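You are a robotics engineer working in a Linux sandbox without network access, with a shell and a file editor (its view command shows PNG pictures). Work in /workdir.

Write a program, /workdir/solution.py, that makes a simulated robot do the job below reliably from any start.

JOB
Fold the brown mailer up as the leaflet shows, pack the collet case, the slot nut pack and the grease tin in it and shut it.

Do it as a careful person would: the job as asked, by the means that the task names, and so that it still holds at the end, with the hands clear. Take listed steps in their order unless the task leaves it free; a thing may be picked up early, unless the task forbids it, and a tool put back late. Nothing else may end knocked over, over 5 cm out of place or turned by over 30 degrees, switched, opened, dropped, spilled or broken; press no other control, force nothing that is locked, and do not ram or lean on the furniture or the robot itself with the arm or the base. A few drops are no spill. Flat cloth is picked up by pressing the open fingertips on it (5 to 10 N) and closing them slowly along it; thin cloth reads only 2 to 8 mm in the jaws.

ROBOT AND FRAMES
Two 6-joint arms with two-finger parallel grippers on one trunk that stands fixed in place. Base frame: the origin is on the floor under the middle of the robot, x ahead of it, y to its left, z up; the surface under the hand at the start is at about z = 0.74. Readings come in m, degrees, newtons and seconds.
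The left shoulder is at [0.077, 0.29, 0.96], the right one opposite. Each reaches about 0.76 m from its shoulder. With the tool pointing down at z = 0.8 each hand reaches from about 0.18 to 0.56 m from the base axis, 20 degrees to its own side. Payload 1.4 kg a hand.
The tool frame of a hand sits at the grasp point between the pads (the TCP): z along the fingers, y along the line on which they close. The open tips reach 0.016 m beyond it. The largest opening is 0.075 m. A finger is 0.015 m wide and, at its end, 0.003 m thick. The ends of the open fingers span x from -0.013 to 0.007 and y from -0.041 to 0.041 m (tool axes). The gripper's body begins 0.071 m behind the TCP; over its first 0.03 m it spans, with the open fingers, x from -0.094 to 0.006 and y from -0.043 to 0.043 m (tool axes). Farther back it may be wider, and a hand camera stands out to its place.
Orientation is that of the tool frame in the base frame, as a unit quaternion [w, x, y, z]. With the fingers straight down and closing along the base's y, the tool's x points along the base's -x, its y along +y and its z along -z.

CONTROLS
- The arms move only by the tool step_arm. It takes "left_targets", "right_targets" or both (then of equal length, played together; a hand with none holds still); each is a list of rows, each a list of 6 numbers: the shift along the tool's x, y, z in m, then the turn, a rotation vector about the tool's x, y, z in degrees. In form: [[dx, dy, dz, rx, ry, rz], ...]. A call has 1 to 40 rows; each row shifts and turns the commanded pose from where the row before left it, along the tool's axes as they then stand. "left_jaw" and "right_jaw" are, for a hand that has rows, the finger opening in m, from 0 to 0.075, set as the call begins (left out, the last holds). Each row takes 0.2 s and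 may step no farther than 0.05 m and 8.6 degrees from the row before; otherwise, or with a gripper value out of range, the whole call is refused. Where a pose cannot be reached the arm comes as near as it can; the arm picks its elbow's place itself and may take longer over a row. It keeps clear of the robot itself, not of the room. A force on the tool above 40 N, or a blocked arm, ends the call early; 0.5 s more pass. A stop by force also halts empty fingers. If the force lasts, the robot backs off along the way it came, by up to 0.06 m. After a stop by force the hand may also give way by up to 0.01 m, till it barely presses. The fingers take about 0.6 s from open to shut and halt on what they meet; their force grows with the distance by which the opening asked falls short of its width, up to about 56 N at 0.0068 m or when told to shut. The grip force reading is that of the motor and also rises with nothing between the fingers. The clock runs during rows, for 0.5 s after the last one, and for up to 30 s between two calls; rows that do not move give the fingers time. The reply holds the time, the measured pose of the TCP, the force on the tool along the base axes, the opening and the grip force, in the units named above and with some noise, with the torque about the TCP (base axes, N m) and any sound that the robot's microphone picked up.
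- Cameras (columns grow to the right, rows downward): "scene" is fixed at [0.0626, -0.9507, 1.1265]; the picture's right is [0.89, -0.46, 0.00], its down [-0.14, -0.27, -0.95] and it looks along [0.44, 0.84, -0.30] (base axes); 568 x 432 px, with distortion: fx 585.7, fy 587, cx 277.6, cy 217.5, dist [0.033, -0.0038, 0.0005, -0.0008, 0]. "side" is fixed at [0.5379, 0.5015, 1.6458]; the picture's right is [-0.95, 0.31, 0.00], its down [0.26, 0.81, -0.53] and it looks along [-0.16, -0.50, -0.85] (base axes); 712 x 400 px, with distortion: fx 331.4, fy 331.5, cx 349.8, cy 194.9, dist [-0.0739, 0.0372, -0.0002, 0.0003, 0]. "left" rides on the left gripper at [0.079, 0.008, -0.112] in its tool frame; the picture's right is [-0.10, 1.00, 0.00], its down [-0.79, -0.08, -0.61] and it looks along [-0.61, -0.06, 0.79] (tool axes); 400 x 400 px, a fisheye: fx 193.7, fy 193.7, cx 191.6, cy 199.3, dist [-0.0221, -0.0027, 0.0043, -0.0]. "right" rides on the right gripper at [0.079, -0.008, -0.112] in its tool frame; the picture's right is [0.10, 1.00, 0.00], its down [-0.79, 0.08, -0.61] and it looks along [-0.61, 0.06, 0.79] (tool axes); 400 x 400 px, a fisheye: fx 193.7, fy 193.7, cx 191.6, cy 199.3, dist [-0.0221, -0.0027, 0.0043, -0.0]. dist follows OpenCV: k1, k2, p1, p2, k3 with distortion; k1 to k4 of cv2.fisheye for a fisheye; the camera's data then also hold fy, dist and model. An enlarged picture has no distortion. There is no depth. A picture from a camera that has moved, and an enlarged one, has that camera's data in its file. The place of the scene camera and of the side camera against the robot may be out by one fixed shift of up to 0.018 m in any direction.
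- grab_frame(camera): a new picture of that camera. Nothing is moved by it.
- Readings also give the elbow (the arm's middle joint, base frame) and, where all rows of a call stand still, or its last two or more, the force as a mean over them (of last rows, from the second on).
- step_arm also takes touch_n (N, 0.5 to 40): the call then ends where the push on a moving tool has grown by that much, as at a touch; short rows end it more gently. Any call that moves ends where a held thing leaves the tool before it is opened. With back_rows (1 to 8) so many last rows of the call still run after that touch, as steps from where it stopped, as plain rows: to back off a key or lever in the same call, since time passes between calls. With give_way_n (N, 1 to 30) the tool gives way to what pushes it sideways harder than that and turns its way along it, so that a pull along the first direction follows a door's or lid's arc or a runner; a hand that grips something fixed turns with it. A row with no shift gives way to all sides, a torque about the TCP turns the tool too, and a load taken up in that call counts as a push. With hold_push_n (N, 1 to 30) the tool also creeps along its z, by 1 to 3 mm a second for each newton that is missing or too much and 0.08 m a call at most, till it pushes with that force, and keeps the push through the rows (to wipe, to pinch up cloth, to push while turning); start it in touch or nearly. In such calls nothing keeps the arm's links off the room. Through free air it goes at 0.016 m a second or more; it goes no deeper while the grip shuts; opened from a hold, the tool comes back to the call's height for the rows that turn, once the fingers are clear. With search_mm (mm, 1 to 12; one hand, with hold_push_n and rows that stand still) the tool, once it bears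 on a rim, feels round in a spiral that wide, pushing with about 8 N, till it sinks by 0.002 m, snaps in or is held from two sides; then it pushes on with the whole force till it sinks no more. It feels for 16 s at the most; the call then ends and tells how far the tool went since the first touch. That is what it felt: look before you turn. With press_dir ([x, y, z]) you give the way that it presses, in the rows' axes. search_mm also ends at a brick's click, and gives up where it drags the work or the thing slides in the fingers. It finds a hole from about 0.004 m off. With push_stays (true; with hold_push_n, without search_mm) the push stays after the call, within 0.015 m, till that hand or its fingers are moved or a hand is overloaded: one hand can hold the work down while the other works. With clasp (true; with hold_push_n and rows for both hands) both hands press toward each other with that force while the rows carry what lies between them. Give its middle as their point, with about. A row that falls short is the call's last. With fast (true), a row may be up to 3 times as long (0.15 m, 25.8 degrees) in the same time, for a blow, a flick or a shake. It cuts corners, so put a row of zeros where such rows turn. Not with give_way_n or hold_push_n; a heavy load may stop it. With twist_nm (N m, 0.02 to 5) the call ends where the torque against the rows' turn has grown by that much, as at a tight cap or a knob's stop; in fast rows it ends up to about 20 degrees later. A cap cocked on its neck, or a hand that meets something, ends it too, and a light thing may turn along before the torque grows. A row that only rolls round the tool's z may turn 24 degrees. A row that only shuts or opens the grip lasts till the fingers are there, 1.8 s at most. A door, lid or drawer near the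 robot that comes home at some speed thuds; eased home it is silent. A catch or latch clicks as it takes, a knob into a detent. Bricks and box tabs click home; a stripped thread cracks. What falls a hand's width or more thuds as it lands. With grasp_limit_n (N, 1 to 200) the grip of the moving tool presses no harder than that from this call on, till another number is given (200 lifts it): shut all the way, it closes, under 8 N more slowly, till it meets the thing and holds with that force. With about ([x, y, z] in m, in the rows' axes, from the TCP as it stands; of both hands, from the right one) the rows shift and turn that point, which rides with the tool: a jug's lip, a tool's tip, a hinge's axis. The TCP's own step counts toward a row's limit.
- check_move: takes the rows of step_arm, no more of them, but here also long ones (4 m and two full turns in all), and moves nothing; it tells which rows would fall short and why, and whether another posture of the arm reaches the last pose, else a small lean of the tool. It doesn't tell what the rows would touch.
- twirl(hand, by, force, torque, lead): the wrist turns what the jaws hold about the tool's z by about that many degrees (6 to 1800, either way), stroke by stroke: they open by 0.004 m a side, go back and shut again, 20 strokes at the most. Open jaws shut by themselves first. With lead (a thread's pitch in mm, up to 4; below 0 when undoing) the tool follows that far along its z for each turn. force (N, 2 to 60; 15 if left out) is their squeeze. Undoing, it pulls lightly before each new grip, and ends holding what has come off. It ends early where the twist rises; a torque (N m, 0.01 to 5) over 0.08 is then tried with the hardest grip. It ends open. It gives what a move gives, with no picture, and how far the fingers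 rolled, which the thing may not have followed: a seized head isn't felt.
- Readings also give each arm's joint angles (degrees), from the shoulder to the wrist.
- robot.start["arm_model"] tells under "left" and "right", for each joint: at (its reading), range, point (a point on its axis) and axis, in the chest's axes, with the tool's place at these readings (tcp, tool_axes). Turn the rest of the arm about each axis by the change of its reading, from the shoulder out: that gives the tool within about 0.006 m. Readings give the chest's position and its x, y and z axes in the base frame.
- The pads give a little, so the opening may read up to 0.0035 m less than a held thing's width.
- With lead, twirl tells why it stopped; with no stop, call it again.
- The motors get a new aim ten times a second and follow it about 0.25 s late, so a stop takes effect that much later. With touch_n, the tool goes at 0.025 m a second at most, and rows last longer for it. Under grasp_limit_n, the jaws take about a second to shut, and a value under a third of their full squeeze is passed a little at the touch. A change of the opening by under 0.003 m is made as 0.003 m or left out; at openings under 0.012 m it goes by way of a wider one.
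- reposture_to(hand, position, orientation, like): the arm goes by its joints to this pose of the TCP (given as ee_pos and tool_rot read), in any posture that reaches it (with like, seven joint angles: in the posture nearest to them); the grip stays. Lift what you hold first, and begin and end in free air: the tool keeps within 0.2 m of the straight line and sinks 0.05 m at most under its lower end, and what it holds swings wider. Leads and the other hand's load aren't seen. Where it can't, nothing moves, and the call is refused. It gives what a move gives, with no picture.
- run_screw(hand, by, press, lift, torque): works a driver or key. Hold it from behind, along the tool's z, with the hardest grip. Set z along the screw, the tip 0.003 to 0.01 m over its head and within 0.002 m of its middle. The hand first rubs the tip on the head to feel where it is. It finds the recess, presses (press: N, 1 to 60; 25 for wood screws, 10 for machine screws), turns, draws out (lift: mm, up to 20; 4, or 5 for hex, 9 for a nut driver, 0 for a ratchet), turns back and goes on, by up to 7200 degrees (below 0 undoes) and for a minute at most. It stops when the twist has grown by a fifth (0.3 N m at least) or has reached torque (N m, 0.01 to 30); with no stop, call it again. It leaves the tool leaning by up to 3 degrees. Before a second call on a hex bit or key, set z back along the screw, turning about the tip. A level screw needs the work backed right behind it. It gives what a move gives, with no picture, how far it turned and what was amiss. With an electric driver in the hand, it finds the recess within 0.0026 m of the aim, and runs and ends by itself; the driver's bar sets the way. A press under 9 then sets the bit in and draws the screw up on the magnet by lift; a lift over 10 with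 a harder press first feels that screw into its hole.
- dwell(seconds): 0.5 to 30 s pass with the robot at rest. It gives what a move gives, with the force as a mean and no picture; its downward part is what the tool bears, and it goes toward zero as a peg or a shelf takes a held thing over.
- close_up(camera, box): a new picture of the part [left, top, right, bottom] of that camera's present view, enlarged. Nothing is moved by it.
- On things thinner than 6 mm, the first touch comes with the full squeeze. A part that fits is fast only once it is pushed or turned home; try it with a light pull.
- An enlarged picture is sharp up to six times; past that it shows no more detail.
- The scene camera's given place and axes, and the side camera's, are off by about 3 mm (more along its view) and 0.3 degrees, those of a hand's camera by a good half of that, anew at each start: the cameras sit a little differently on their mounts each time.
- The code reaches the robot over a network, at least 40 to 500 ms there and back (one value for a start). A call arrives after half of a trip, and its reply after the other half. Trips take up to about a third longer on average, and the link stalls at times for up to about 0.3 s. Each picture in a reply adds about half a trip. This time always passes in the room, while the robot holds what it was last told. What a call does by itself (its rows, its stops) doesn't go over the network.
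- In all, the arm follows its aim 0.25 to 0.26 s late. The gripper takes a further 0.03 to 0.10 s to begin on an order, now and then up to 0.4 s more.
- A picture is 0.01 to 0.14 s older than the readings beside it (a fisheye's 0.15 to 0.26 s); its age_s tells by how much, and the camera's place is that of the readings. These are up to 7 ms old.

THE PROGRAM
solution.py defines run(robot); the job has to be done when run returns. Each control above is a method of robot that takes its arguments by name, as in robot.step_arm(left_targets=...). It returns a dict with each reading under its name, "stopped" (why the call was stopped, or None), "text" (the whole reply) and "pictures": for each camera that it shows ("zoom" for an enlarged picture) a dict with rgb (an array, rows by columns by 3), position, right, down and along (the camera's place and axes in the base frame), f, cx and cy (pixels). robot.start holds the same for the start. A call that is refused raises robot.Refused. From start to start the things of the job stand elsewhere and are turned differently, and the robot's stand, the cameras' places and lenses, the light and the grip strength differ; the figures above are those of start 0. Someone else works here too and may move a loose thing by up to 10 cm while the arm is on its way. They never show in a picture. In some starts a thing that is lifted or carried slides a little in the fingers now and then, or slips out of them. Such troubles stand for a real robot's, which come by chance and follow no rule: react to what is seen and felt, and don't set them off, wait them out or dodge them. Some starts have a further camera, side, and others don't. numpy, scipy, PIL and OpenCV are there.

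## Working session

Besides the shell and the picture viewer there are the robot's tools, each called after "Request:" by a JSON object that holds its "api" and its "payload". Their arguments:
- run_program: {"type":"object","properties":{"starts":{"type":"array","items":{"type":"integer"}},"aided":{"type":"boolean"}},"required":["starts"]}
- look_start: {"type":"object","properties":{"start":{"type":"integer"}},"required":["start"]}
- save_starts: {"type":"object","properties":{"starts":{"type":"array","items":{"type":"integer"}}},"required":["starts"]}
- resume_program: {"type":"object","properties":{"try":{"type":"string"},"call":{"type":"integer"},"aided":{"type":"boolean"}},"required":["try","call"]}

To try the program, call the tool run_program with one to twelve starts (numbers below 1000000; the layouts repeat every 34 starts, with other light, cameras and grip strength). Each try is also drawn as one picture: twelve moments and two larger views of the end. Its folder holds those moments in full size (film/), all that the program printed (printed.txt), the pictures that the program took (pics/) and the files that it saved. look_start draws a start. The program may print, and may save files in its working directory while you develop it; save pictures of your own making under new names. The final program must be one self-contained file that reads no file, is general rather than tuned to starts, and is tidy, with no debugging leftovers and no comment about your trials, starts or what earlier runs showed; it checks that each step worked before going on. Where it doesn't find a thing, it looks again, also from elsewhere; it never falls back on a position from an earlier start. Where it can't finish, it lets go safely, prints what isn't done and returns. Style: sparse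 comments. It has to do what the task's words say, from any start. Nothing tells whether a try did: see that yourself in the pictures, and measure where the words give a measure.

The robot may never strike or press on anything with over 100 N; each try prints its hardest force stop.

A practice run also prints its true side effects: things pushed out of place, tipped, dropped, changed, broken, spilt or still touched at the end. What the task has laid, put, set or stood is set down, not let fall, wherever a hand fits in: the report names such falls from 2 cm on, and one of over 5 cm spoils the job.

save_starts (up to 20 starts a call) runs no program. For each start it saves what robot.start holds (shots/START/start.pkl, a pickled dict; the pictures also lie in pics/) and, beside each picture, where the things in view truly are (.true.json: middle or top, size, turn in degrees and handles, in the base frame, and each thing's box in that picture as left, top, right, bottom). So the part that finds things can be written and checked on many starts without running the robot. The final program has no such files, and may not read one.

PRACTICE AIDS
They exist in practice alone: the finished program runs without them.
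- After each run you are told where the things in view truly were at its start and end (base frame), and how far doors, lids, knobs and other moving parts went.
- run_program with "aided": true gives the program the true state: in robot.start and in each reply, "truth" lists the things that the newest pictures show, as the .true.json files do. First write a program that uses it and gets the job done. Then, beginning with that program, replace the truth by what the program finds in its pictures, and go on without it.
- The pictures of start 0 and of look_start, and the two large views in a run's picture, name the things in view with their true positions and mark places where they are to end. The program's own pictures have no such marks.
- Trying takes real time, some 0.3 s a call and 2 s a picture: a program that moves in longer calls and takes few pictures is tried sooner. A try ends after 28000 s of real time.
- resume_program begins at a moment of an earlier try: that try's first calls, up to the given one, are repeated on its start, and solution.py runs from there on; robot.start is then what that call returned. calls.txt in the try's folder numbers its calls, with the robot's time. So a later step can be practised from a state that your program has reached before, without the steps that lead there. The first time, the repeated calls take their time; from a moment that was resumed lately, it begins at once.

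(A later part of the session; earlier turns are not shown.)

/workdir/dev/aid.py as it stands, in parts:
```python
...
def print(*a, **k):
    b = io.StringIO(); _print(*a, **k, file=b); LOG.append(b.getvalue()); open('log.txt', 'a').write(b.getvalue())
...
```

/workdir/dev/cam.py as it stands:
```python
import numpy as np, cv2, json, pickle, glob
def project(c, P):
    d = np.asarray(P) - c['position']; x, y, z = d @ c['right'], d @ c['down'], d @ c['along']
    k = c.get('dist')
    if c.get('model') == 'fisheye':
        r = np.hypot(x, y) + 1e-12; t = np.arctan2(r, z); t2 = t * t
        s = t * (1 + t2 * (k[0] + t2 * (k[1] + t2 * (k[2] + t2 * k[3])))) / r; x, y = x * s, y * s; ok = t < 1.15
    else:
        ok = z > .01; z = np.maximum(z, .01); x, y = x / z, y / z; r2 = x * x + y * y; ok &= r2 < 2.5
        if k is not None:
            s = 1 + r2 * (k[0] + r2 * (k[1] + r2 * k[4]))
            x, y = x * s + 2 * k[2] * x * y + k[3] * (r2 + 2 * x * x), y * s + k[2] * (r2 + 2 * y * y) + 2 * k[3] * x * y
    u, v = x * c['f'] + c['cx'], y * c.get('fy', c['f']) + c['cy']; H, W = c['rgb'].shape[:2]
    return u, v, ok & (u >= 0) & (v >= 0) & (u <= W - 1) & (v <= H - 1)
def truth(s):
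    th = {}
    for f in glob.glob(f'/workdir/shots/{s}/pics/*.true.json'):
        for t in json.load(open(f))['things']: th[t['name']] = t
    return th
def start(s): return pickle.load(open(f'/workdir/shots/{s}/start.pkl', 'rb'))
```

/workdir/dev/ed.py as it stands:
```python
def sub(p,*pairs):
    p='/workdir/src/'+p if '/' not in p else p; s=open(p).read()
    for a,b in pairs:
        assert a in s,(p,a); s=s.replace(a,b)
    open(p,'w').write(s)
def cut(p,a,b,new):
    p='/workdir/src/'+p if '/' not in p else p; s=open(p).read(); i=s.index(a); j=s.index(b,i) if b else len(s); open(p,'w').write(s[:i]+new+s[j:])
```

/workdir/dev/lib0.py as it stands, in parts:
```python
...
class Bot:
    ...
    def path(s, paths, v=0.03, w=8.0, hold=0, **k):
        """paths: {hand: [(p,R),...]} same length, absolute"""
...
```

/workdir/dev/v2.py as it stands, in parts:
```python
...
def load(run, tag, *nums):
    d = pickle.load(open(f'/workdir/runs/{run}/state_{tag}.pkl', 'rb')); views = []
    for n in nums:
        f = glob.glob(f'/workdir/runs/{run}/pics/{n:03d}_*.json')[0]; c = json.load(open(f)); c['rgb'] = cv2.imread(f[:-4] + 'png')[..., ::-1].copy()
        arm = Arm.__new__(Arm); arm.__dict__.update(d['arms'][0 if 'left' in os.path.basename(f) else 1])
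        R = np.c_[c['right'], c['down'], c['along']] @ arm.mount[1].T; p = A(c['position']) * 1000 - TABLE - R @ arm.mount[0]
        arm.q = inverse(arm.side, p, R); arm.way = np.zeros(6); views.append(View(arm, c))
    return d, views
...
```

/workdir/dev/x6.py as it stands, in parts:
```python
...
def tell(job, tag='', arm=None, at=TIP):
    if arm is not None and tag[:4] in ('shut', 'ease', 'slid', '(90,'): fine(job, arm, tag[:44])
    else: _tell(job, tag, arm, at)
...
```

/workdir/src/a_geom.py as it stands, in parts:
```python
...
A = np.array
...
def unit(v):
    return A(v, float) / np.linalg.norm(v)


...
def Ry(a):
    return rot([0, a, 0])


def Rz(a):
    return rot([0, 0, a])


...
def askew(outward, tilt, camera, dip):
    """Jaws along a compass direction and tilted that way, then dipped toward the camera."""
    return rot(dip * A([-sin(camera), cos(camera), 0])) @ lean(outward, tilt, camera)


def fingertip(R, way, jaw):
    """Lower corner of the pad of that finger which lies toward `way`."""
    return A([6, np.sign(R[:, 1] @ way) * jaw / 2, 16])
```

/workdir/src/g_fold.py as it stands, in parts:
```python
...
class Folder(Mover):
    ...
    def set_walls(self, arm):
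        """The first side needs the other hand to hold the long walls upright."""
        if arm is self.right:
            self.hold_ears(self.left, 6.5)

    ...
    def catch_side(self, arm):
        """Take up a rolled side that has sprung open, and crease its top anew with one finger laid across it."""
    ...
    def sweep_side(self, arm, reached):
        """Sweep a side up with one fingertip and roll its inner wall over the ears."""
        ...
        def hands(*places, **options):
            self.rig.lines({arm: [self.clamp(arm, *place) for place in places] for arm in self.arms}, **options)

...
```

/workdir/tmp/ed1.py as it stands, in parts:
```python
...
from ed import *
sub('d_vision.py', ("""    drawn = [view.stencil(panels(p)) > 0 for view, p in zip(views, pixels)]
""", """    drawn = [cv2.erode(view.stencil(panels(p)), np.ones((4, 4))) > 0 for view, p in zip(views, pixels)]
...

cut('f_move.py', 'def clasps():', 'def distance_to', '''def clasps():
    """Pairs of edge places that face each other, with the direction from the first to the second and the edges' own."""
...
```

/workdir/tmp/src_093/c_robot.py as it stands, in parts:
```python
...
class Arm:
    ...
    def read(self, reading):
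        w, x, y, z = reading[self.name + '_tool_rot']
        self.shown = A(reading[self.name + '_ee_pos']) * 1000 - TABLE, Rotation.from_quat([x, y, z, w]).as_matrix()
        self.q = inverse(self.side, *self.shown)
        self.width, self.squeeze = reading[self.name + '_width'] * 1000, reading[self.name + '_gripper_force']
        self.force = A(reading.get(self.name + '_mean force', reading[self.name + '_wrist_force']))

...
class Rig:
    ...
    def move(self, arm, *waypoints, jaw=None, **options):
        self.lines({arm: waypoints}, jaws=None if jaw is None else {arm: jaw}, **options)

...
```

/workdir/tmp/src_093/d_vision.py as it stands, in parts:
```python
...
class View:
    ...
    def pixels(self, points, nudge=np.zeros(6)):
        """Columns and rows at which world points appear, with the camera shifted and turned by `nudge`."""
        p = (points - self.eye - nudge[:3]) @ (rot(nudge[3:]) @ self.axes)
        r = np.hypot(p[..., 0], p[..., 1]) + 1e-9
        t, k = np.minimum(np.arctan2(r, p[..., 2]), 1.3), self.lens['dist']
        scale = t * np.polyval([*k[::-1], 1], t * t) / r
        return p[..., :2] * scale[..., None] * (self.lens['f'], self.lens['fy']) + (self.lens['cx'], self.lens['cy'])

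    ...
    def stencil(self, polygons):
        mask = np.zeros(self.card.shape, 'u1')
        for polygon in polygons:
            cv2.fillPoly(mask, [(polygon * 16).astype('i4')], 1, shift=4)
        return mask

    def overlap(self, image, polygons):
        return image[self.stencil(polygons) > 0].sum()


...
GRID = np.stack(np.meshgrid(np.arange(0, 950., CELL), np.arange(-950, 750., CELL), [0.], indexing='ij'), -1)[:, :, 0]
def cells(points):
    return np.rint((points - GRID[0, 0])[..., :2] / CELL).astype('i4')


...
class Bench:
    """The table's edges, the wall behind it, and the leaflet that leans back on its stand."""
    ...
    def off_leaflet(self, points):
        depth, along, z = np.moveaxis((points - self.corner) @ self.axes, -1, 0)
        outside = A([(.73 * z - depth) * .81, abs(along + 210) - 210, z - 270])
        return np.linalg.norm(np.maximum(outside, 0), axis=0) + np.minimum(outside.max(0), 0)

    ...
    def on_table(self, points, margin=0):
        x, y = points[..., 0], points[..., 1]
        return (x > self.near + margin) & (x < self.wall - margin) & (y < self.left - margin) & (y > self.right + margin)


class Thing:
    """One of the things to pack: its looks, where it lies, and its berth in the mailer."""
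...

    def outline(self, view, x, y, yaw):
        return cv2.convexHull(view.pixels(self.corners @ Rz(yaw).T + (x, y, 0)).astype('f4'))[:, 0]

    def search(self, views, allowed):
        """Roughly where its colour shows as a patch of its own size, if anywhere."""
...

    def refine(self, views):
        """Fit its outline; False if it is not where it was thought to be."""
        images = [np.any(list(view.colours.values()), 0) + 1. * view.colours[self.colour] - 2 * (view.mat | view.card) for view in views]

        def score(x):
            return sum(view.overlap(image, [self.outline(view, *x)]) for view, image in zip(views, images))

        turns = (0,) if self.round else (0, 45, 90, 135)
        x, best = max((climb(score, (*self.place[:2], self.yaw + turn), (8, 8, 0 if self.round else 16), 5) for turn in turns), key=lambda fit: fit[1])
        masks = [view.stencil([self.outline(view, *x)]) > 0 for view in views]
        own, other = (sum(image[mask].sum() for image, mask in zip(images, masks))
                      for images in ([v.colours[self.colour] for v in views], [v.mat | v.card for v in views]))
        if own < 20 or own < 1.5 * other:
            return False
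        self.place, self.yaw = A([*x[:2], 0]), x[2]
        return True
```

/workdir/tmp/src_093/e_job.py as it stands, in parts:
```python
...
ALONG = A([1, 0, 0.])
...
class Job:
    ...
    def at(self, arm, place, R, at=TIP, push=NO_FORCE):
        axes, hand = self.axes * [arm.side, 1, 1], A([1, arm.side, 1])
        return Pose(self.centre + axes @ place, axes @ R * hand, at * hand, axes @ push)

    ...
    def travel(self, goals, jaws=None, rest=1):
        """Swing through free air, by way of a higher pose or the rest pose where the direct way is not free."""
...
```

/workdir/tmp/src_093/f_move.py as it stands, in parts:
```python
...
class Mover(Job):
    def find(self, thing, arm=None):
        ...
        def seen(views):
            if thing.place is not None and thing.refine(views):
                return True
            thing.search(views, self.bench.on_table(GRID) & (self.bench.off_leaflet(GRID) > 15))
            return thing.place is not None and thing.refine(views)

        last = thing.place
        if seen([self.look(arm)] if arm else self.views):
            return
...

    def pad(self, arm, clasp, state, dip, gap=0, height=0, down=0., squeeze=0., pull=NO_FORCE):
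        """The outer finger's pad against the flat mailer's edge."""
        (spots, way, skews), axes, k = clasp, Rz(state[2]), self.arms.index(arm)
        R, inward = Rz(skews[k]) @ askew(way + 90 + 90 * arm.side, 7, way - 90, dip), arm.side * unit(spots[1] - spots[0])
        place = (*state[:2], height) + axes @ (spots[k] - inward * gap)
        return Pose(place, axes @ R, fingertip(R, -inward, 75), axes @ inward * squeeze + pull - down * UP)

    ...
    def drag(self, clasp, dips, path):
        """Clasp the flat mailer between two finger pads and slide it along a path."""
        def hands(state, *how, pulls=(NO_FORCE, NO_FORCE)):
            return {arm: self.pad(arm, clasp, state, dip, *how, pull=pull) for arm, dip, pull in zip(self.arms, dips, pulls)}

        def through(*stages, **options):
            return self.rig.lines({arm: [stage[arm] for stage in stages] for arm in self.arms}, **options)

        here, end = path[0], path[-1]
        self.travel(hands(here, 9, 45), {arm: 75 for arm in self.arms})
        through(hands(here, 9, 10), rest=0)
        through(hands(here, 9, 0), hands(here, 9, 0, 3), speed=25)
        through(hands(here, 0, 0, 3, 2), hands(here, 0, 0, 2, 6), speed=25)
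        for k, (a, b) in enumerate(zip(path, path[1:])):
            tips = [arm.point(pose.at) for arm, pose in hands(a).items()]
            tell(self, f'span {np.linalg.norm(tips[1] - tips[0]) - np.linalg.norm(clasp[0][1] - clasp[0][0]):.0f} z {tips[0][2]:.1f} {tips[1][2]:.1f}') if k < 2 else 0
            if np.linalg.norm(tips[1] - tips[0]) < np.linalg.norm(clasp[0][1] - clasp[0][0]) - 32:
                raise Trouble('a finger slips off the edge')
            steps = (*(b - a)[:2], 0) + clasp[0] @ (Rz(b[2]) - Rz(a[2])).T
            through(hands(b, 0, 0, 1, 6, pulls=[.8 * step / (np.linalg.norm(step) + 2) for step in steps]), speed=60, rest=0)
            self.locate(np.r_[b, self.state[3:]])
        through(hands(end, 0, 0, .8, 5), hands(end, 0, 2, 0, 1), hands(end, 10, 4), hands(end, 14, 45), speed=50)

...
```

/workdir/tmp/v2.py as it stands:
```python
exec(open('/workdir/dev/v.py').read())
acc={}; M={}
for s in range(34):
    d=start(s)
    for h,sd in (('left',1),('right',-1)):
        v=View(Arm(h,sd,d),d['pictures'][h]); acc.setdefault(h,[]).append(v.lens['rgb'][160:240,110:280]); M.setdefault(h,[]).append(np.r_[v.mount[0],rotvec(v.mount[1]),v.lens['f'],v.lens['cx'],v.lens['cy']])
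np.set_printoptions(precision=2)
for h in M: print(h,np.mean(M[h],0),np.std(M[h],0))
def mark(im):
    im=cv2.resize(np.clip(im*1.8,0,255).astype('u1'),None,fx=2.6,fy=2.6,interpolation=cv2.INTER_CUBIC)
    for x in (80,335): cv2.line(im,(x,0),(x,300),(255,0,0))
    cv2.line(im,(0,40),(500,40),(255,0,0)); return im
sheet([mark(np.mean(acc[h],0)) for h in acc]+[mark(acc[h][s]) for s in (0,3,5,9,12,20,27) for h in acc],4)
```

```bash
cd /workdir; grep -n -A14 'def catch_side' tmp/src_093/g_fold.py; cat src/a_geom.py | sed -n 1,141p; cat dev/q.sh; cat dev/v2.py
```

```text
293:    def catch_side(self, arm):
294-        """Take up a rolled side that has sprung open: one finger raises its outer wall, the other bends its inner wall down."""
295-        def pose(u, z, tilt, jaw):
296-            R = Ry(-tilt) @ askew(180, 0, -90, 34)
297-            return self.at(arm, (u, 0, z), R, fingertip(R, -ALONG, jaw) * [0, 1, 1])
298-
299-        self.travel({arm: pose(-165, 70, 35, 70)}, {arm: 70})
300-        self.rig.move(arm, pose(-160, 36, 35, 70), pose(-97, 36, 35, 70), speed=60)
301-        tell(self, 'caught')
302-        for stage in ((-97, 34, 15, 50), (-97, 22, 0, 44)):
303-            self.rig.move(arm, pose(*stage), jaw=stage[3], speed=40)
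304-            tell(self, 'caught')
305-
306-    def sweep_side(self, arm, reached, half_way):
307-        """Sweep a side up with one fingertip and roll its inner wall over the ears."""
"""Fold the roll-end mailer, pack the three things in it and shut it.

Lengths are in mm and angles in degrees; world z is 0 on the table top.
"""
import re
from contextlib import contextmanager, suppress

import cv2
import numpy as np
from scipy.ndimage import map_coordinates
from scipy.optimize import least_squares
from scipy.spatial.transform import Rotation

A = np.array
TABLE = A([0, 0, 740.])
UP = A([0, 0, 1.])


class Trouble(Exception):
    """A move or a step has gone wrong."""


# ---------------------------------------------------------------- geometry
def sin(a):
    return np.sin(np.radians(a))


def cos(a):
    return np.cos(np.radians(a))


def unit(v):
    return A(v, float) / np.linalg.norm(v)


def wrap(a):
    return (a + 180) % 360 - 180


def rot(v):
    return cv2.Rodrigues(np.radians(A(v, float)))[0]


def rotvec(R):
    return np.degrees(Rotation.from_matrix(R).as_rotvec())


def Rx(a):
    return rot([a, 0, 0])


def Ry(a):
    return rot([0, a, 0])


def Rz(a):
    return rot([0, 0, a])


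def aim(z, x):
    """Tool orientation with the fingers along z and the camera toward x."""
    z = unit(z)
    x = unit(x - z * np.dot(x, z))
    return np.c_[x, np.cross(z, x), z]


# ---------------------------------------------------------------- arm kinematics
LEFT, RIGHT = 1, -1
DOWN = np.diag([-1., 1, -1])
FLANGE = A([[0, 0, 1.], [0, 1, 0], [-1, 0, 0]])
WRIST = A([44, 0, 166.5])
LOW = A([-148, -88, 2, -88, 2, -118.])
HIGH = A([173, 118, 175, 88, 178, 118.])
STIFFNESS = A([80, 80, 80, 10, 10, 10.]) * 1000 * np.pi / 180


def forward(side, q):
    """Tool place and orientation, and a point and the axis of each joint."""
    p = A([60, 300 * side, 220.])
    points, axes = [p], [-side * UP]
    R = Rz(-side * q[0])
    for link, bend in (((20, 0, 0), q[1]), ((0, 0, 264), q[2] - 90), ((245, 0, 60), q[3])):
        p = p + R @ link
        points.append(p)
        axes.append(R[:, 1])
        R = R @ Ry(bend)
    p = p + R[:, 0] * 74
    axes.append(side * R[:, 2])
    R = R @ Rz(side * (q[4] - 90))
    axes.append(-side * R[:, 0])
    R = R @ Rx(-side * q[5]) @ FLANGE
    return p + R @ WRIST, R, A(points + [p, p]), A(axes)


def inverse(side, p, R):
    """Joint angles for a tool pose; out of reach, the third is below its range."""
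    w = p - R @ WRIST - [60, 300 * side, 220]
    turn = np.degrees(np.arctan2(w[1], w[0]))
    M = Rz(-turn) @ R @ FLANGE.T
    pitch = np.arctan2(-M[2, 0], M[0, 0])
    r, z = np.hypot(w[0], w[1]) - 20 - 74 * np.cos(pitch), w[2] + 74 * np.sin(pitch)
    upper, lower = 264, np.hypot(245, 60)
    c = (r * r + z * z - upper ** 2 - lower ** 2) / (2 * upper * lower)
    elbow = np.arccos(np.clip(c, -1, 1))
    q2 = np.arctan2(r, z) - np.arctan2(lower * np.sin(elbow), upper + lower * np.cos(elbow))
    q3 = elbow + np.arctan2(60, 245)
    q = np.degrees([0, q2, q3, pitch - q2 - q3 + np.pi / 2, np.pi / 2 + side * np.arcsin(np.clip(M[1, 0], -1, 1)),
                    -side * np.arctan2(-M[1, 2], M[1, 1])])
    q[0] = -side * turn
    if c > 1:
        q[2] = -100 * (c - 1)
    return q


def leeway(q):
    """Degrees left to the nearest joint limit or to the stretched arm."""
    return min((q - LOW).min(), (HIGH - q).min(), q[2] - 24)


def hull(side, q, jaw):
    """Centres and radii of spheres that cover the fingers, the gripper, its camera and the wrist."""
    p, R, points, axes = forward(side, q)
    half = A([(0, jaw / 2, 10, 8), (-18, jaw / 2 + 4, -8, 10), (-45, jaw / 2 + 5, -26, 12), (-82, 34, -62, 22), (-10, 32, -70, 18)])
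    hand = np.vstack([half, half * (1, -1, 1, 1), (81, 8 * side, -122, 26), (-44, 0, -125, 36)])
    wrist = points[4], points[4] + side * axes[4] * 80, points[3], (2 * points[3] + points[2]) / 3
    return np.vstack([p + hand[:, :3] @ R.T, wrist]), np.r_[hand[:, 3], 42, 38, 48, 36]


def lean(toward, tilt, camera):
    """Fingers down, the wrist tilted toward one compass angle and the camera turned toward another."""
    return rot(tilt * A([-sin(toward), cos(toward), 0])) @ Rz(camera + 180) @ DOWN


def askew(outward, tilt, camera, dip):
    """Jaws along a compass direction and tilted that way, then dipped toward the camera."""
    return rot(dip * A([-sin(camera), cos(camera), 0])) @ lean(outward, tilt, camera)


def fingertip(R, way, jaw):
    """Lower corner of the pad of that finger which lies toward `way`."""
    return A([6, np.sign(R[:, 1] @ way) * jaw / 2, 16])
#!/bin/bash
# q.sh RUN_startN AFTER_PATTERN LINES
awk "/$2/{f=1} f" /workdir/runs/$1/log.txt | sed 's/ t0 */ /; s/  */ /g; s/\[ /[/g; s/(the readings.*//' | grep -v "${4:-^xxx}" | cut -c1-${W:-135} | head -${3:-30}
exec(open('/workdir/dev/v.py').read())
import os
def load(run, tag, *nums):
    d = pickle.load(open(f'/workdir/runs/{run}/state_{tag}.pkl', 'rb')); views = []
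    for n in nums:
        f = glob.glob(f'/workdir/runs/{run}/pics/{n:03d}_*.json')[0]; c = json.load(open(f)); c['rgb'] = cv2.imread(f[:-4] + 'png')[..., ::-1].copy()
        arm = Arm.__new__(Arm); arm.__dict__.update(d['arms'][0 if 'left' in os.path.basename(f) else 1])
        R = np.c_[c['right'], c['down'], c['along']] @ arm.mount[1].T; p = A(c['position']) * 1000 - TABLE - R @ arm.mount[0]
        arm.q = inverse(arm.side, p, R); arm.way = np.zeros(6); views.append(View(arm, c))
    return d, views
def last(run, k=4):
    return sorted({int(os.path.basename(f)[:3]) for f in glob.glob(f'/workdir/runs/{run}/pics/*.json')})[-k:]
```

```bash
cd /workdir; grep -n -A60 '== saved p' runs/093_start84/log.txt | cut -c1-200; echo; grep -n -A60 '== saved p' runs/093_start83/log.txt | cut -c1-200
```

```text
143:== saved p at call 543 t=1085
144-[552] pinched at [-108   55  129] F [-1  0  0] w1.9 | 398,27 y-86.3 t0 wingL=0 wingR=-0
145-[552] pinched at [-107   55  131] F [-1  0  0] w1.9 | 398,27 y-86.3 t0 
146-[553] over at [-82  24 127] F [1 0 1] w1.9 | 399,28 y-86.9 t0 lid=4 wingL=91 wingR=90
147-[554] tipped at [-82 -11  95] F [-1  0 -3] w1.9 | 401,28 y-86.3 t0 
148-[563] off at [-37 -36 163] F [ 0 -2 -1] w0.0 | 401,28 y-86.3 t0 back=92 lid=38 tuck=6 wingL=86 wingR=86
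149-[569] shim at [-86 -40  56] F [ 2  1 -7] w0.0 | 401,28 y-86.3 t0 
150-[570] (51, 2, 3) [-35. -54. 142.] at [-37 -57 141] F [-1 -2 -1] w0.0 | 401,28 y-86.3 t0 lid=50 wingL=88 wingR=88
151-[571] (51, 12, 6.2, 0, 0.8) [-35. -58. 135.] at [-38 -68 129] F [ 0 -1 -2] w0.0 | 401,28 y-86.5 t1 lid=54 tuck=8
152-[572] (51, 25, 6.5, 0, 0.8) [-35. -61. 128.] at [-38 -69 126] F [-1 -3 -4] w0.0 | 401,28 y-86.5 t1 tuck=12
153-[573] (51, 40, 6.5, 0, 0.5) [-35. -62. 119.] at [-39 -71 117] F [-1  0 -6] w0.0 | 401,28 y-86.5 t1 tuck=26
154-[574] (51, 70, 6.2) [-35. -56. 102.] at [-40 -64  96] F [-1  2 -3] w0.0 | 401,28 y-86.3 t0 tuck=59 topR=82
155-[575] (51, 82, 5.7, 0, 0.6) [-35. -52.  97.] at [-40 -59  88] F [-1  3 -3] w0.0 | 401,28 y-86.3 t0 tuck=72
156-[576] unshim at [-40 -59  88] F [ 1  2 -3] w0.0 | 401,28 y-86.3 t0 innerR=97
157-[579] 52 86 at [-40 -57  85] F [-1  3 -2] w0.0 | 402,28 y-86.9 t0 lid=56 innerL=99
158-[580] 53 100 at [-39 -52  79] F [ 1  6 -1] w0.0 | 402,28 y-86.9 t0 lid=58 tuck=84
159-[581] 55 111 at [-40 -45  74] F [1 7 0] w0.0 | 402,28 y-86.9 t0 tuck=97
160-[582] 62 111 at [-35 -42  73] F [ 1  6 -3] w0.0 | 403,28 y-86.9 t0 lid=63 tuck=98
161-[583] 68 108 at [-32 -44  65] F [ 0  8 -4] w0.0 | 403,28 y-86.9 t0 
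162-[584] 72 105 at [-31 -45  61] F [ 1  7 -4] w0.0 | 403,28 y-86.9 t0 
163-[585] off at [26  0 72] F [-1 -3 -2] w0.0 | 403,28 y-87.5 t0 lid=70 tuck=56
164-[586] (80, 8) at [25 -1 61] F [-1 -2 -4] w0.0 | 403,28 y-87.2 t0 lid=80
165-[587] (90, 12) at [22 -1 53] F [  0   0 -14] w0.0 | 403,28 y-87.2 t0 lid=86 tuck=45
166-[588] (90, 20) at [23 -3 51] F [  1  -1 -20] w0.0 | 403,28 y-87.2 t0 tuck=40
167-[590] off | 403,28 y-87.2 t0 lid=69 tuck=44
168-[593] seen [397.5  31.4 -86.9] err [-5.5  3.4  0.2] 
169-== saved z at call 593 t=1196

107:== saved p at call 373 t=763
108-[378] pinched at [-108   53  126] F [ 1  1 -2] w2.2 | 402,33 y-88.2 t0 wingL=0 wingR=-0
109-[378] pinched at [-109   52  124] F [1 1 0] w1.9 | 402,33 y-88.2 t0 
110-[379] over at [-81  23 125] F [ 1 -1  0] w1.9 | 405,32 y-88.2 t0 back=91 lid=3 wingL=90 wingR=90
111-[380] tipped at [-82 -12  95] F [ 0 -2 -2] w1.9 | 407,33 y-88.0 t0 lid=37
112-[389] off at [-35 -36 162] F [ 0 -2 -1] w0.0 | 406,34 y-87.6 t0 tuck=6 wingL=86 wingR=86
113-[395] shim at [-84 -39  57] F [ 1  0 -6] w0.0 | 406,34 y-87.6 t0 
114-[396] (51, 2, 3) [-35. -54. 142.] at [-36 -57 141] F [-2 -4 -2] w0.0 | 406,34 y-87.5 t0 lid=49 wingL=88 wingR=88
115-[397] (51, 12, 6.2, 0, 0.8) [-35. -58. 135.] at [-37 -66 133] F [ 0 -2 -4] w0.0 | 406,34 y-88.2 t2 back=93 lid=51 tuck=12
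116-[398] (51, 25, 6.5, 0, 0.8) [-35. -61. 128.] at [-37 -67 128] F [-1 -2 -5] w0.0 | 406,34 y-88.2 t2 tuck=18
117-[399] (51, 40, 6.5, 0, 0.5) [-35. -62. 119.] at [-38 -68 119] F [ 0  0 -6] w0.0 | 406,34 y-88.2 t2 tuck=32 innerR=98
118-[400] (51, 70, 6.2) [-35. -56. 102.] at [-39 -60 101] F [ 0  3 -3] w0.0 | 406,34 y-87.5 t0 back=91 tuck=63
119-[401] (51, 82, 5.7, 0, 0.6) [-35. -52.  97.] at [-39 -55  93] F [ 1  2 -4] w0.0 | 406,34 y-87.5 t0 tuck=78
120-[402] unshim at [-39 -55  93] F [ 0  1 -3] w0.0 | 406,34 y-87.5 t0 
121-[405] 52 86 at [-39 -55  90] F [ 0  3 -2] w0.0 | 407,34 y-87.6 t0 lid=52 tuck=80
122-[406] 53 100 at [-38 -49  85] F [0 6 0] w0.0 | 407,34 y-87.6 t0 tuck=93
123-[407] 55 111 at [-34 -40  85] F [ 0  6 -1] w0.0 | 407,34 y-87.6 t0 lid=55 tuck=107
124-[408] 62 111 at [-35 -38  76] F [-1  5 -1] w0.0 | 407,34 y-87.6 t0 lid=60 tuck=114
125-[409] 68 108 at [-35 -42  66] F [ 0  4 -1] w0.0 | 407,34 y-87.6 t0 lid=67 tuck=111
126-[410] 72 105 at [-35 -42  60] F [1 3 0] w0.0 | 407,34 y-87.6 t0 lid=70
127-[411] off at [28  2 68] F [ 0 -4 -3] w0.0 | 406,34 y-88.2 t0 tuck=102
128-[412] (80, 8) at [27  1 56] F [-1 -2 -5] w0.0 | 406,34 y-88.2 t0 lid=84 tuck=95
129-[413] (90, 12) at [26  0 48] F [ -1  -2 -13] w0.0 | 406,34 y-88.2 t0 lid=91 tuck=88 wingL=89 wingR=89
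130-[414] (90, 20) at [24 -2 44] F [ -2  -2 -20] w0.0 | 406,34 y-88.2 t0 
131-[416] off | 406,34 y-88.2 t0 
132-[419] seen [397.3  26.6 -89.6] err [-8.7 -7.4 -1.7] lid=91/83
133-== saved z at call 419 t=869
```

```bash
cd /workdir; dev/q.sh 093_start76 '== saved w' 60; grep -h 'carrying\|not in the hand\|left the tool' runs/0[89]*/log.txt | cut -c1-150 | sort | uniq -c | sort -rn | head -20; ls runs/093_start76/pics | tail -60 | grep png | tr '\n' ' '
```

```text
== saved w at call 393 t=936
[396] collet [236.5 -193.5] err [1.5 -1.5] -1
 [397] text: right hand short: row 2 (row 2: the arm would meet the robot's body; short by 0.005 m and 0.0 degrees)
[400] collet [236.5 -192.5] err [1.5 -0.5] -1
[407] collet [235. -195.] err [-0. -3.] -0
[423] down at [49 -5 7] F [0 1 -6] w41.3 | 389,37 y-89.8 front=89 lid=-1
[429] seen [393.9 35.2 -90.2] err [4.9 -1.8 -0.4] lid=-1/2 wingL=4/7
[429] {'coll': ([48, -6, 13], 0), 'slot': ([295, -28, 11], 0), 'grea': ([-434, 68, 9], 0)} | 389,37 y-89.8 
[432] slot n [451. -230.5] err [151. 82.5] 80
packing the slot nut pack: the slot nut pack is out of reach
[441] seen [393.7 34.3 -90.2] err [4.7 -2.7 -0.2] wingL=4/7 topR=83/78 innerR=97/100
packing the slot nut pack: the slot nut pack is out of reach
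[448] seen [393.6 34.9 -89.9] err [4.6 -2.1 -0.2] lid=-1/2 tuck=0/-4 outerL=90/86 topR=83/78 innerR=97/100
packing the slot nut pack: the slot nut pack is out of reach
[455] seen [393.6 34.5 -90.1] err [4.6 -2.5 -0.4] lid=-1/2 topL=82/78 topR=83/78 innerR=97/100
packing the slot nut pack: the slot nut pack is out of reach
[462] seen [393.3 35.5 -90.3] err [4.3 -1.5 -0.6] lid=-1/3 wingL=4/7 topL=82/77 topR=83/77 innerR=97/100
packing the slot nut pack: the slot nut pack is out of reach
[469] seen [393.6 34.2 -90. ] err [4.6 -2.8 -0.4] lid=-1/2 topL=82/76 innerL=98/101 topR=83/77 innerR=97/100
FAILED Trouble('packing the slot nut pack failed') [('pack', 1705), ('attempt', 932)]
[469] | 389,37 y-89.7 
      1 rolling a side wall in: stopped in row 4 (right hand): the held thing left the tool; the commanded pose is now the measured one
      1 rolling a side wall in: stopped in row 4 (left hand): the held thing left the tool; the commanded pose is now the measured one
      1   [67] stopped: stopped in row 5 (right hand): the held thing left the tool; the commanded pose is now the measured one
      1   [374] stopped: stopped in row 5 (right hand): the held thing left the tool; the commanded pose is now the measured one
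      1   [358] stopped: stopped in row 3 (left hand): the held thing left the tool; the commanded pose is now the measured one
      1   [320] stopped: stopped in row 4 (left hand): the held thing left the tool; the commanded pose is now the measured one
      1   [302] stopped: stopped in row 5 (right hand): the held thing left the tool; the commanded pose is now the measured one
      1   [266] stopped: stopped in row 12 (right hand): the held thing left the tool; the commanded pose is now the measured one
      1   [260] stopped: stopped in row 4 (right hand): the held thing left the tool; the commanded pose is now the measured one
269_left.png 270_right.png 285_left.png 286_right.png 301_left.png 302_right.png 309_left.png 310_right.png 372_left.png 373_right.png 425_left.png 426_right.png 443_left.png 444_right.png 447_right.png 451_right.png 459_left.png 480_left.png 481_right.png 485_right.png 493_left.png 494_right.png 500_left.png 501_right.png 507_left.png 508_right.png 514_left.png 515_right.png 521_left.png 522_right.png 
```

```bash
cd /workdir; python3 dev/mont.py 3 400 runs/093_start76/pics/480_left.png runs/093_start76/pics/481_right.png runs/093_start76/pics/485_right.png; cat dev/mont.py; cat dev/v.py; dev/q.sh 093_start76 '== saved s' 50 | grep -v drag
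```

```text
(1200, 400)
import sys,glob
from PIL import Image, ImageDraw
# mont.py cols width files...
cols=int(sys.argv[1]); w=int(sys.argv[2]); fs=sys.argv[3:]
ims=[Image.open(f).convert('RGB') for f in fs]
ims=[i.resize((w,int(i.height*w/i.width)),Image.LANCZOS) for i in ims]
rows=[ims[i:i+cols] for i in range(0,len(ims),cols)]
W=Image.new('RGB',(cols*w,sum(max(i.height for i in r) for r in rows))); y=0; k=0
for r in rows:
    for j,i in enumerate(r):
        ImageDraw.Draw(i).text((3,3),fs[k].split('/')[-1][:-4],fill=(255,255,0)); k+=1; W.paste(i,(j*w,y))
    y+=max(i.height for i in r)
W.save('/workdir/tmp/a.png'); print(W.size)
import sys, glob, pickle, time, json; sys.path.insert(0,'/workdir/dev')
for _f in sorted(glob.glob('/workdir/src/*.py')): exec(compile(open(_f).read(),_f,'exec'))
from cam import truth, start
np.set_printoptions(precision=1, suppress=True, linewidth=200)
def show(view, pixels=None, k=2, cls=False, polys=()):
    im=view.lens['rgb'].copy()
    if cls:
        for m,c in ((view.green,(0,120,120)),(view.mat,(0,160,0)),(view.card,(255,160,0)),(view.colours['red'],(255,0,0)),(view.colours['blue'],(0,0,255)),(view.colours['white'],(255,0,255))): im[m]=c
    im=cv2.resize(im,None,fx=k,fy=k,interpolation=cv2.INTER_CUBIC if not cls else 0)
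    for p in list(polys)+([] if pixels is None else np.split(pixels[0],CUTS)): cv2.polylines(im,[((p*k+(k-1)/2)*16).astype('i4')],True,(255,255,0),1,cv2.LINE_AA,4)
    return im
def sheet(ims,cols):
    ims=list(ims); ims+=[ims[0]*0]*(-len(ims)%cols); cv2.imwrite('/workdir/tmp/a.png',np.vstack([np.hstack(ims[i:i+cols]) for i in range(0,len(ims),cols)])[...,::-1])
== saved s at call 36 t=75
[39] collet [485. 19.] err [3. -3.] 1
[51] collet [237. -191.5] err [2. 0.5] -0
[54] seen [323.1 163.1 170.8] err [5.1 -1.9 -0.5] 
[58] span -4 z -0.6 0.2 | 318,169 y171.4 
[59] span -7 z -0.8 0.7 | 319,166 y176.4 
[70] seen [335.6 123.7 -138.5] err [4.6 -2.3 -0.2] 
[74] span -7 z -0.4 -0.1 | 335,131 y-138.1 
[75] span -9 z -0.2 -0.8 | 340,118 y-131.7 
[86] seen [380.3 68.6 -88.5] err [4.3 -2.4 -0.4] 
[89] grease [410. 387.5] err [5. -2.5] 0
[101] grease [462. 468.] err [7. -3.] 0
[104] seen [380.8 68.5 -88.5] err [4.8 -2.5 -0.4] 
== saved a at call 104 t=203
[107] hold -30 15 14 at [-33 13 -2] F [2 0 -15] w0.0 | 376,71 y-88.1 
[111] prised 23 r48/50 at [-134 -75 19] F [5 1 0] w75.1 | 376,71 y-88.1 feL=24
[112] prised 40 r48/50 at [-127 -75 31] F [4 1 -2] w75.1 | 376,71 y-88.1 feL=40
[113] let go | 376,71 y-88.1 feL=15
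[118] shut at [-106 -80 12] F [1 -1 0] w1.9 | 376,71 y-88.1 feL=36
[119] over at [-114 -34 13] F [2 4 -4] w2.4 | 381,73 y-89.8 t1 front=139 feL=-3 feR=-9 beR=1
[125] out | 380,72 y-89.2 front=83 feL=4 feR=-1
[128] seen [384.3 69.2 -89.6] err [4.3 -2.8 -0.4] 
== saved f at call 128 t=279
[131] hold -45 162 12 at [-48 160 -2] F [2 1 -14] w0.0 | 380,72 y-89.3 wingR=1
[135] prised 14 r41/44 at [-122 166 10] F [7 0 1] w75.1 | 380,72 y-89.2 wingL=12
[136] prised 23 r42/44 at [-120 166 17] F [6 -1 0] w75.1 | 380,72 y-89.2 wingL=22
[137] let go | 380,72 y-89.2 wingL=5
[145] shut at [-106 163 16] F [3 0 -1] w2.2 | 380,73 y-89.3 wingL=33
[150] hold -50 0 14 at [-52 -1 -2] F [0 0 -15] w0.0 | 378,69 y-89.5 
[151] up at [-106 60 108] F [3 -2 -1] w1.9 | 379,69 y-90.0 t2 back=80 lid=8 wingL=7 beR=-0 outerR=2
[154] over at [-96 -40 66] F [0 -1 -4] w1.9 | 366,54 y-86.1 back=136 beL=-2 wingL=-6 outerR=0
[158] out | 380,57 y-87.6 back=80 lid=2 wingL=1
[161] seen [384.6 56.2 -88.1] err [4.6 -0.8 -0.4] 
== saved b at call 161 t=370
[165] span 5 z -0.7 -1.0 | 378,58 y-87.4 back=76 lid=1 wingR=-2
[166] span -5 z -0.7 -0.8 | 379,75 y-86.9 t1 front=81 back=77 wingL=-1
[173] seen [380. 131.7 -88.3] err [4. -3.3 -0.2] wingR=-0/3
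[178] hold -24 3 11 at [-27 0 -2] F [2 2 -14] w0.0 | 376,135 y-88.1 wingR=-0
[181] ear at [-65 30 21] F [0 1 -2] w0.0 | 376,135 y-88.1 back=74 beL=134
[183] out | 376,135 y-88.1 beL=80
[187] ear at [-64 -35 15] F [1 -1 1] w0.0 | 376,135 y-88.1 front=78 feL=150
[189] out | 376,135 y-88.1 feL=89
[194] seen [380.1 131.6 -88.3] err [4.1 -3.4 -0.2] tuck=0/-4 feL=89/75 beL=80/74 wingR=-0/5
[198] hold -24 3 11 at [-24 1 1] F [1 1 -14] w0.0 | 376,135 y-88.1 
[201] ear at [-65 30 18] F [1 0 -1] w0.0 | 376,135 y-88.1 beR=132
[203] out | 376,135 y-88.1 beR=78
[206] ear at [-62 -29 17] F [1 -1 -1] w0.0 | 376,135 y-88.1 feR=140
```

View /workdir/tmp/a.png

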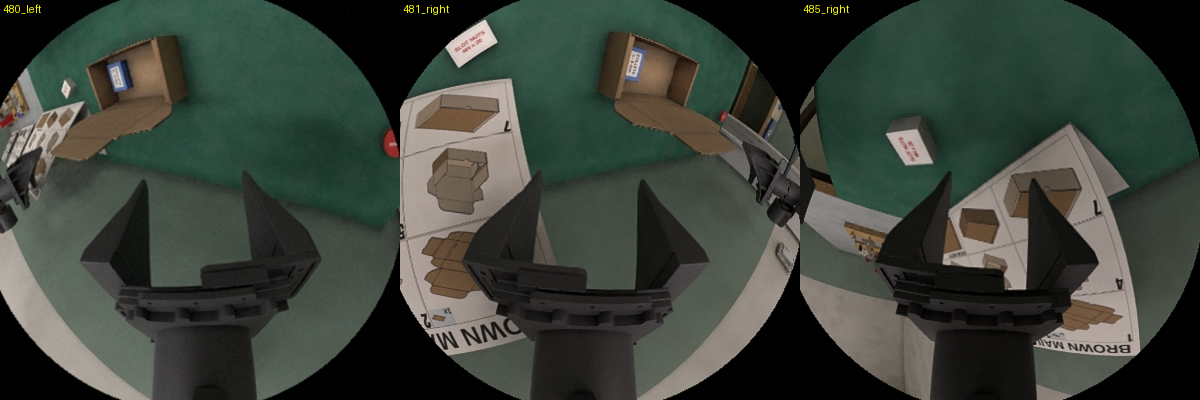

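```bash
cd /workdir; cat > tmp/t1.py <<'E'
exec(open('/workdir/dev/v2.py').read())
for tag in 'saw':
    d=pickle.load(open(f'/workdir/runs/093_start76/state_{tag}.pkl','rb'))
    print(tag,[(t['name'],t['place'],round(t['yaw'])) for t in d['things']], d['bench']['corner'], np.degrees(np.arctan2(d['bench']['axes'][1,0],d['bench']['axes'][0,0])))
E
python3 tmp/t1.py; grep -i 'slot\|leaflet' runs/093_start76/*.txt | grep -v log.txt | cut -c1-220 | head; ls runs/093_start76; ls runs/093_start76/pics | grep png | head -40 | tr '\n' ' '
```

```text
s [('collet case', None, 0), ('slot nut pack', None, 0), ('grease tin', None, 0)] [ 431. -186.    0.] -8.0
a [('collet case', array([ 238. , -193.5,    0. ]), 69), ('slot nut pack', array([ 365. , -258.5,    0. ]), 118), ('grease tin', array([461.5, 468. ,   0. ]), -180)] [ 431. -186.    0.] -8.0
w [('collet case', array([ 238. , -193.5,    0. ]), 69), ('slot nut pack', array([ 365. , -258.5,    0. ]), 118), ('grease tin', array([461.5, 468. ,   0. ]), -180)] [ 431. -186.    0.] -8.0
runs/093_start76/printed.txt:FAILED Trouble('packing the slot nut pack failed') [('pack', 1705), ('attempt', 932)]
calls.txt
film
film.png
log.txt
pics
printed.txt
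solution.py
state_a.pkl
state_b.pkl
state_e.pkl
state_f.pkl
state_s.pkl
state_w.pkl
000_left.png 000_right.png 000_scene.png 000_side.png 004_left.png 006_left.png 009_left.png 011_left.png 014_left.png 016_left.png 019_left.png 023_right.png 025_right.png 028_right.png 030_right.png 033_right.png 035_right.png 038_right.png 041_right.png 045_left.png 046_right.png 050_right.png 066_right.png 068_left.png 069_right.png 088_left.png 089_right.png 107_left.png 108_right.png 111_left.png 125_left.png 127_left.png 129_right.png 157_left.png 158_right.png 194_left.png 195_right.png 207_left.png 208_right.png 231_left.png 
```

```bash
cd /workdir; cat dev/ed.py; cat > tmp/e1.py <<'E'
import sys; sys.path.insert(0,'/workdir/dev')
from ed import *
cut('g_fold.py', "    def catch_side(self, arm):", "    def sweep_side(", '''    def catch_side(self, arm):
        """Take up a rolled side that has sprung open: one finger raises its outer wall, the other bends its inner wall down."""
        def pose(u, z, tilt, jaw):
            R = Ry(-tilt) @ askew(180, 0, -90, 34)
            return self.at(arm, (u, 0, z), R, fingertip(R, -ALONG, jaw) * [0, 1, 1])

        self.travel({arm: pose(-165, 70, 35, 70)}, {arm: 70})
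        self.rig.move(arm, pose(-160, 36, 35, 70), pose(-97, 36, 35, 70), speed=60)
        tell(self, 'caught')
        for stage in ((-97, 34, 15, 50), (-97, 22, 0, 44)):
            self.rig.move(arm, pose(*stage), jaw=stage[3], speed=40)
            tell(self, 'caught')
        self.set_walls(arm)

''')
sub('f_move.py', ('''        R, inward = Rz(skews[k]) @ askew(way + 90 + 90 * arm.side, 7, way - 90, dip), arm.side * unit(spots[1] - spots[0])
''', '''        R = Rz(skews[k]) @ askew(way + 90 + 90 * arm.side, np.degrees(9.2 / self.span()), way - 90, dip)
        inward = arm.side * unit(spots[1] - spots[0])
'''), ("fingertip(R, -inward, 75), axes", "fingertip(R, -inward, self.span()), axes"),
('''    def pad(self, arm''', '''    def span(self):
        """Jaw opening for sliding the mailer: narrower once the lid stands, to keep the hands off its wings."""
        return 44 if self.angles['back'] > 30 else 75

    def pad(self, arm'''),
("self.travel(hands(here, 9, 45), {arm: 75 for arm in self.arms})", "self.travel(hands(here, 9, 45), {arm: self.span() for arm in self.arms})"),
('''            if thing.place is not None and thing.refine(views):
                return True
            thing.search(views, self.bench.on_table(GRID) & (self.bench.off_leaflet(GRID) > 15))
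            return thing.place is not None and thing.refine(views)

        last = thing.place
''', '''            if thing.refine(views, allowed):
                return True
            thing.search(views, allowed)
            return thing.refine(views, allowed)

        last, allowed = thing.place, self.bench.on_table(GRID) & (self.bench.off_leaflet(GRID) > 5)
'''))
sub('d_vision.py', ('''    def outline(self, view, x, y, yaw):
        return cv2.convexHull(view.pixels(self.corners @ Rz(yaw).T + (x, y, 0)).astype('f4'))[:, 0]
''', '''    def outline(self, view, x, y, yaw, scale=1.):
        return cv2.convexHull(view.pixels(self.corners * (scale, scale, 1) @ Rz(yaw).T + (x, y, 0)).astype('f4'))[:, 0]
'''), ('''    def refine(self, views):
        """Fit its outline; False if it is not where it was thought to be."""
''', '''    def refine(self, views, allowed):
        """Fit its outline; False if it is not where it was thought to be."""
        if self.place is None:
            return False
'''), ('''        masks = [view.stencil([self.outline(view, *x)]) > 0 for view in views]
        own, other = (sum(image[mask].sum() for image, mask in zip(images, masks))
                      for images in ([v.colours[self.colour] for v in views], [v.mat | v.card for v in views]))
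        if own < 20 or own < 1.5 * other:
            return False
''', '''        own, around = (sum(v.overlap(v.colours[self.colour], [self.outline(v, *x, scale)]) for v in views) for scale in (1, 1.7))
        other = sum(v.overlap(v.mat | v.card, [self.outline(v, *x)]) for v in views)
        if own < 20 or own < 1.5 * other or around > 1.7 * own or not allowed[tuple(cells(A([*x[:2], 0])))]:
            return False
'''))
E
python3 tmp/e1.py; cat > tmp/t1.py <<'E'
exec(open('/workdir/dev/v2.py').read())
d,views=load('093_start76','w',485,480,481)
b=Bench.__new__(Bench); b.__dict__.update(d['bench'])
allowed=b.on_table(GRID)&(b.off_leaflet(GRID)>5)
for vs in (views[:1],views[1:]):
    t=Thing.__new__(Thing); t.__dict__.update(d['things'][1])
    print(t.refine(vs,allowed),t.place); t.search(vs,allowed); print(t.place, t.refine(vs,allowed),t.place,t.yaw)
E
python3 tmp/t1.py
```

```text
def sub(p,*pairs):
    p='/workdir/src/'+p if '/' not in p else p; s=open(p).read()
    for a,b in pairs:
        assert a in s,(p,a); s=s.replace(a,b)
    open(p,'w').write(s)
def cut(p,a,b,new):
    p='/workdir/src/'+p if '/' not in p else p; s=open(p).read(); i=s.index(a); j=s.index(b,i) if b else len(s); open(p,'w').write(s[:i]+new+s[j:])
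False [ 365.  -258.5    0. ]
[ 300. -315.    0.] True [ 300. -319.    0.] 126.0
True [ 363.  -257.5    0. ]
[ 365. -255.    0.] True [ 363. -257.    0.] 119.0
```

```bash
cd /workdir; cat > tmp/t2.py <<'E'
import glob,re
for f in sorted(glob.glob('/workdir/runs/0[789]*/log.txt')):
    L=open(f).read().split('\n')
    st={}; out=[]
    for l in L:
        if '|' in l:
            for k,v in re.findall(r'(\w+)=(-?\d+)(?![/\d])',l.split('|')[1]): st[k]=int(v)
        m=re.match(r'\[\d+\] (pinched|shim|unshim|55 111|62 111|72 105|\(90, 12\)) at \[ *(-?\d+) +(-?\d+) +(-?\d+)\].*\| (\d+)',l)
        if m and not (m[1]=='pinched' and out):
            out.append(f"{m[1][:4]}:{m[5]}" + ('' if m[1] in('pinched','shim') else f" {st.get('lid')}/{st.get('tuck')}@{m[3]},{m[4]}"))
    if len(out)>3: print(f.split('/')[3],' '.join(out))
E
python3 tmp/t2.py
```

```text
073_start9 pinc:379 shim:387 unsh:387 47/80@-49,96 55 1:387 52/101@-40,78 62 1:387 63/104@-38,71 72 1:387 72/100@-41,55 (90,:387 75/58@7,63
075_start23 pinc:401 shim:404 unsh:404 52/76@-56,94 55 1:404 58/106@-41,80 62 1:404 64/107@-42,70 72 1:405 73/107@-43,55 (90,:405 91/88@0,49
075_start35 pinc:402 shim:405 unsh:405 54/74@-58,89 55 1:406 54/100@-44,77 62 1:406 61/108@-40,73 72 1:406 70/106@-43,59 (90,:406 91/88@1,48
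076_start40 pinc:398 shim:402 unsh:402 52/80@-55,90 55 1:402 57/107@-42,78 62 1:402 62/112@-41,68 72 1:402 69/116@-40,57 (90,:402 91/88@5,49
076_start44 pinc:389 shim:391 unsh:391 53/80@-57,90 55 1:392 57/113@-40,80 62 1:392 63/117@-40,69 72 1:392 70/119@-41,58 (90,:392 91/88@4,50
076_start46 pinc:396 shim:397 unsh:397 53/83@-55,89 55 1:397 56/113@-40,79 62 1:397 61/119@-38,71 72 1:397 69/118@-41,57 (90,:397 91/88@2,49
076_start73 pinc:407 shim:411 unsh:411 53/76@-55,90 55 1:411 58/104@-41,79 62 1:411 63/107@-41,70 72 1:411 70/109@-42,59 (90,:411 91/88@1,49
076_start79 pinc:391 shim:394 unsh:394 53/74@-56,92 55 1:394 55/108@-40,82 62 1:394 61/113@-39,73 72 1:394 68/113@-40,60 (90,:394 91/88@4,48
093_start68 pinc:383 shim:386 unsh:386 53/75@-55,94 55 1:386 56/107@-40,83 62 1:386 60/112@-39,75 72 1:386 68/115@-40,61 (90,:386 91/88@2,49
093_start69 pinc:397 shim:403 unsh:403 54/76@-55,89 55 1:403 58/107@-40,79 62 1:403 64/110@-40,68 72 1:403 72/110@-41,55 (90,:403 91/88@1,49
093_start72 pinc:404 shim:411 unsh:411 52/76@-55,92 55 1:411 59/102@-42,79 62 1:411 65/104@-42,69 72 1:411 72/104@-44,55 (90,:411 91/88@2,49
093_start82 pinc:400 shim:402 unsh:405 53/74@-57,90 55 1:405 56/104@-41,80 62 1:405 64/107@-41,68 72 1:405 71/108@-42,55 (90,:405 91/88@2,49
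093_start83 pinc:402 shim:406 unsh:406 51/78@-55,93 55 1:407 55/107@-40,85 62 1:407 60/114@-38,76 72 1:407 70/111@-42,60 (90,:406 91/88@0,48
093_start84 pinc:398 shim:401 unsh:401 54/72@-59,88 55 1:402 58/97@-45,74 62 1:403 63/98@-42,73 72 1:403 63/98@-45,61 (90,:403 86/45@-1,53
093_start91 pinc:398 shim:401 unsh:401 53/77@-54,91 55 1:401 58/105@-40,79 62 1:401 65/107@-41,68 72 1:401 72/107@-42,55 (90,:401 91/88@0,49
093_start99 pinc:404 shim:407 unsh:407 50/86@-51,95 55 1:407 59/112@-40,78 62 1:407 66/115@-41,67 72 1:407 72/115@-41,55 (90,:407 91/88@0,49
```

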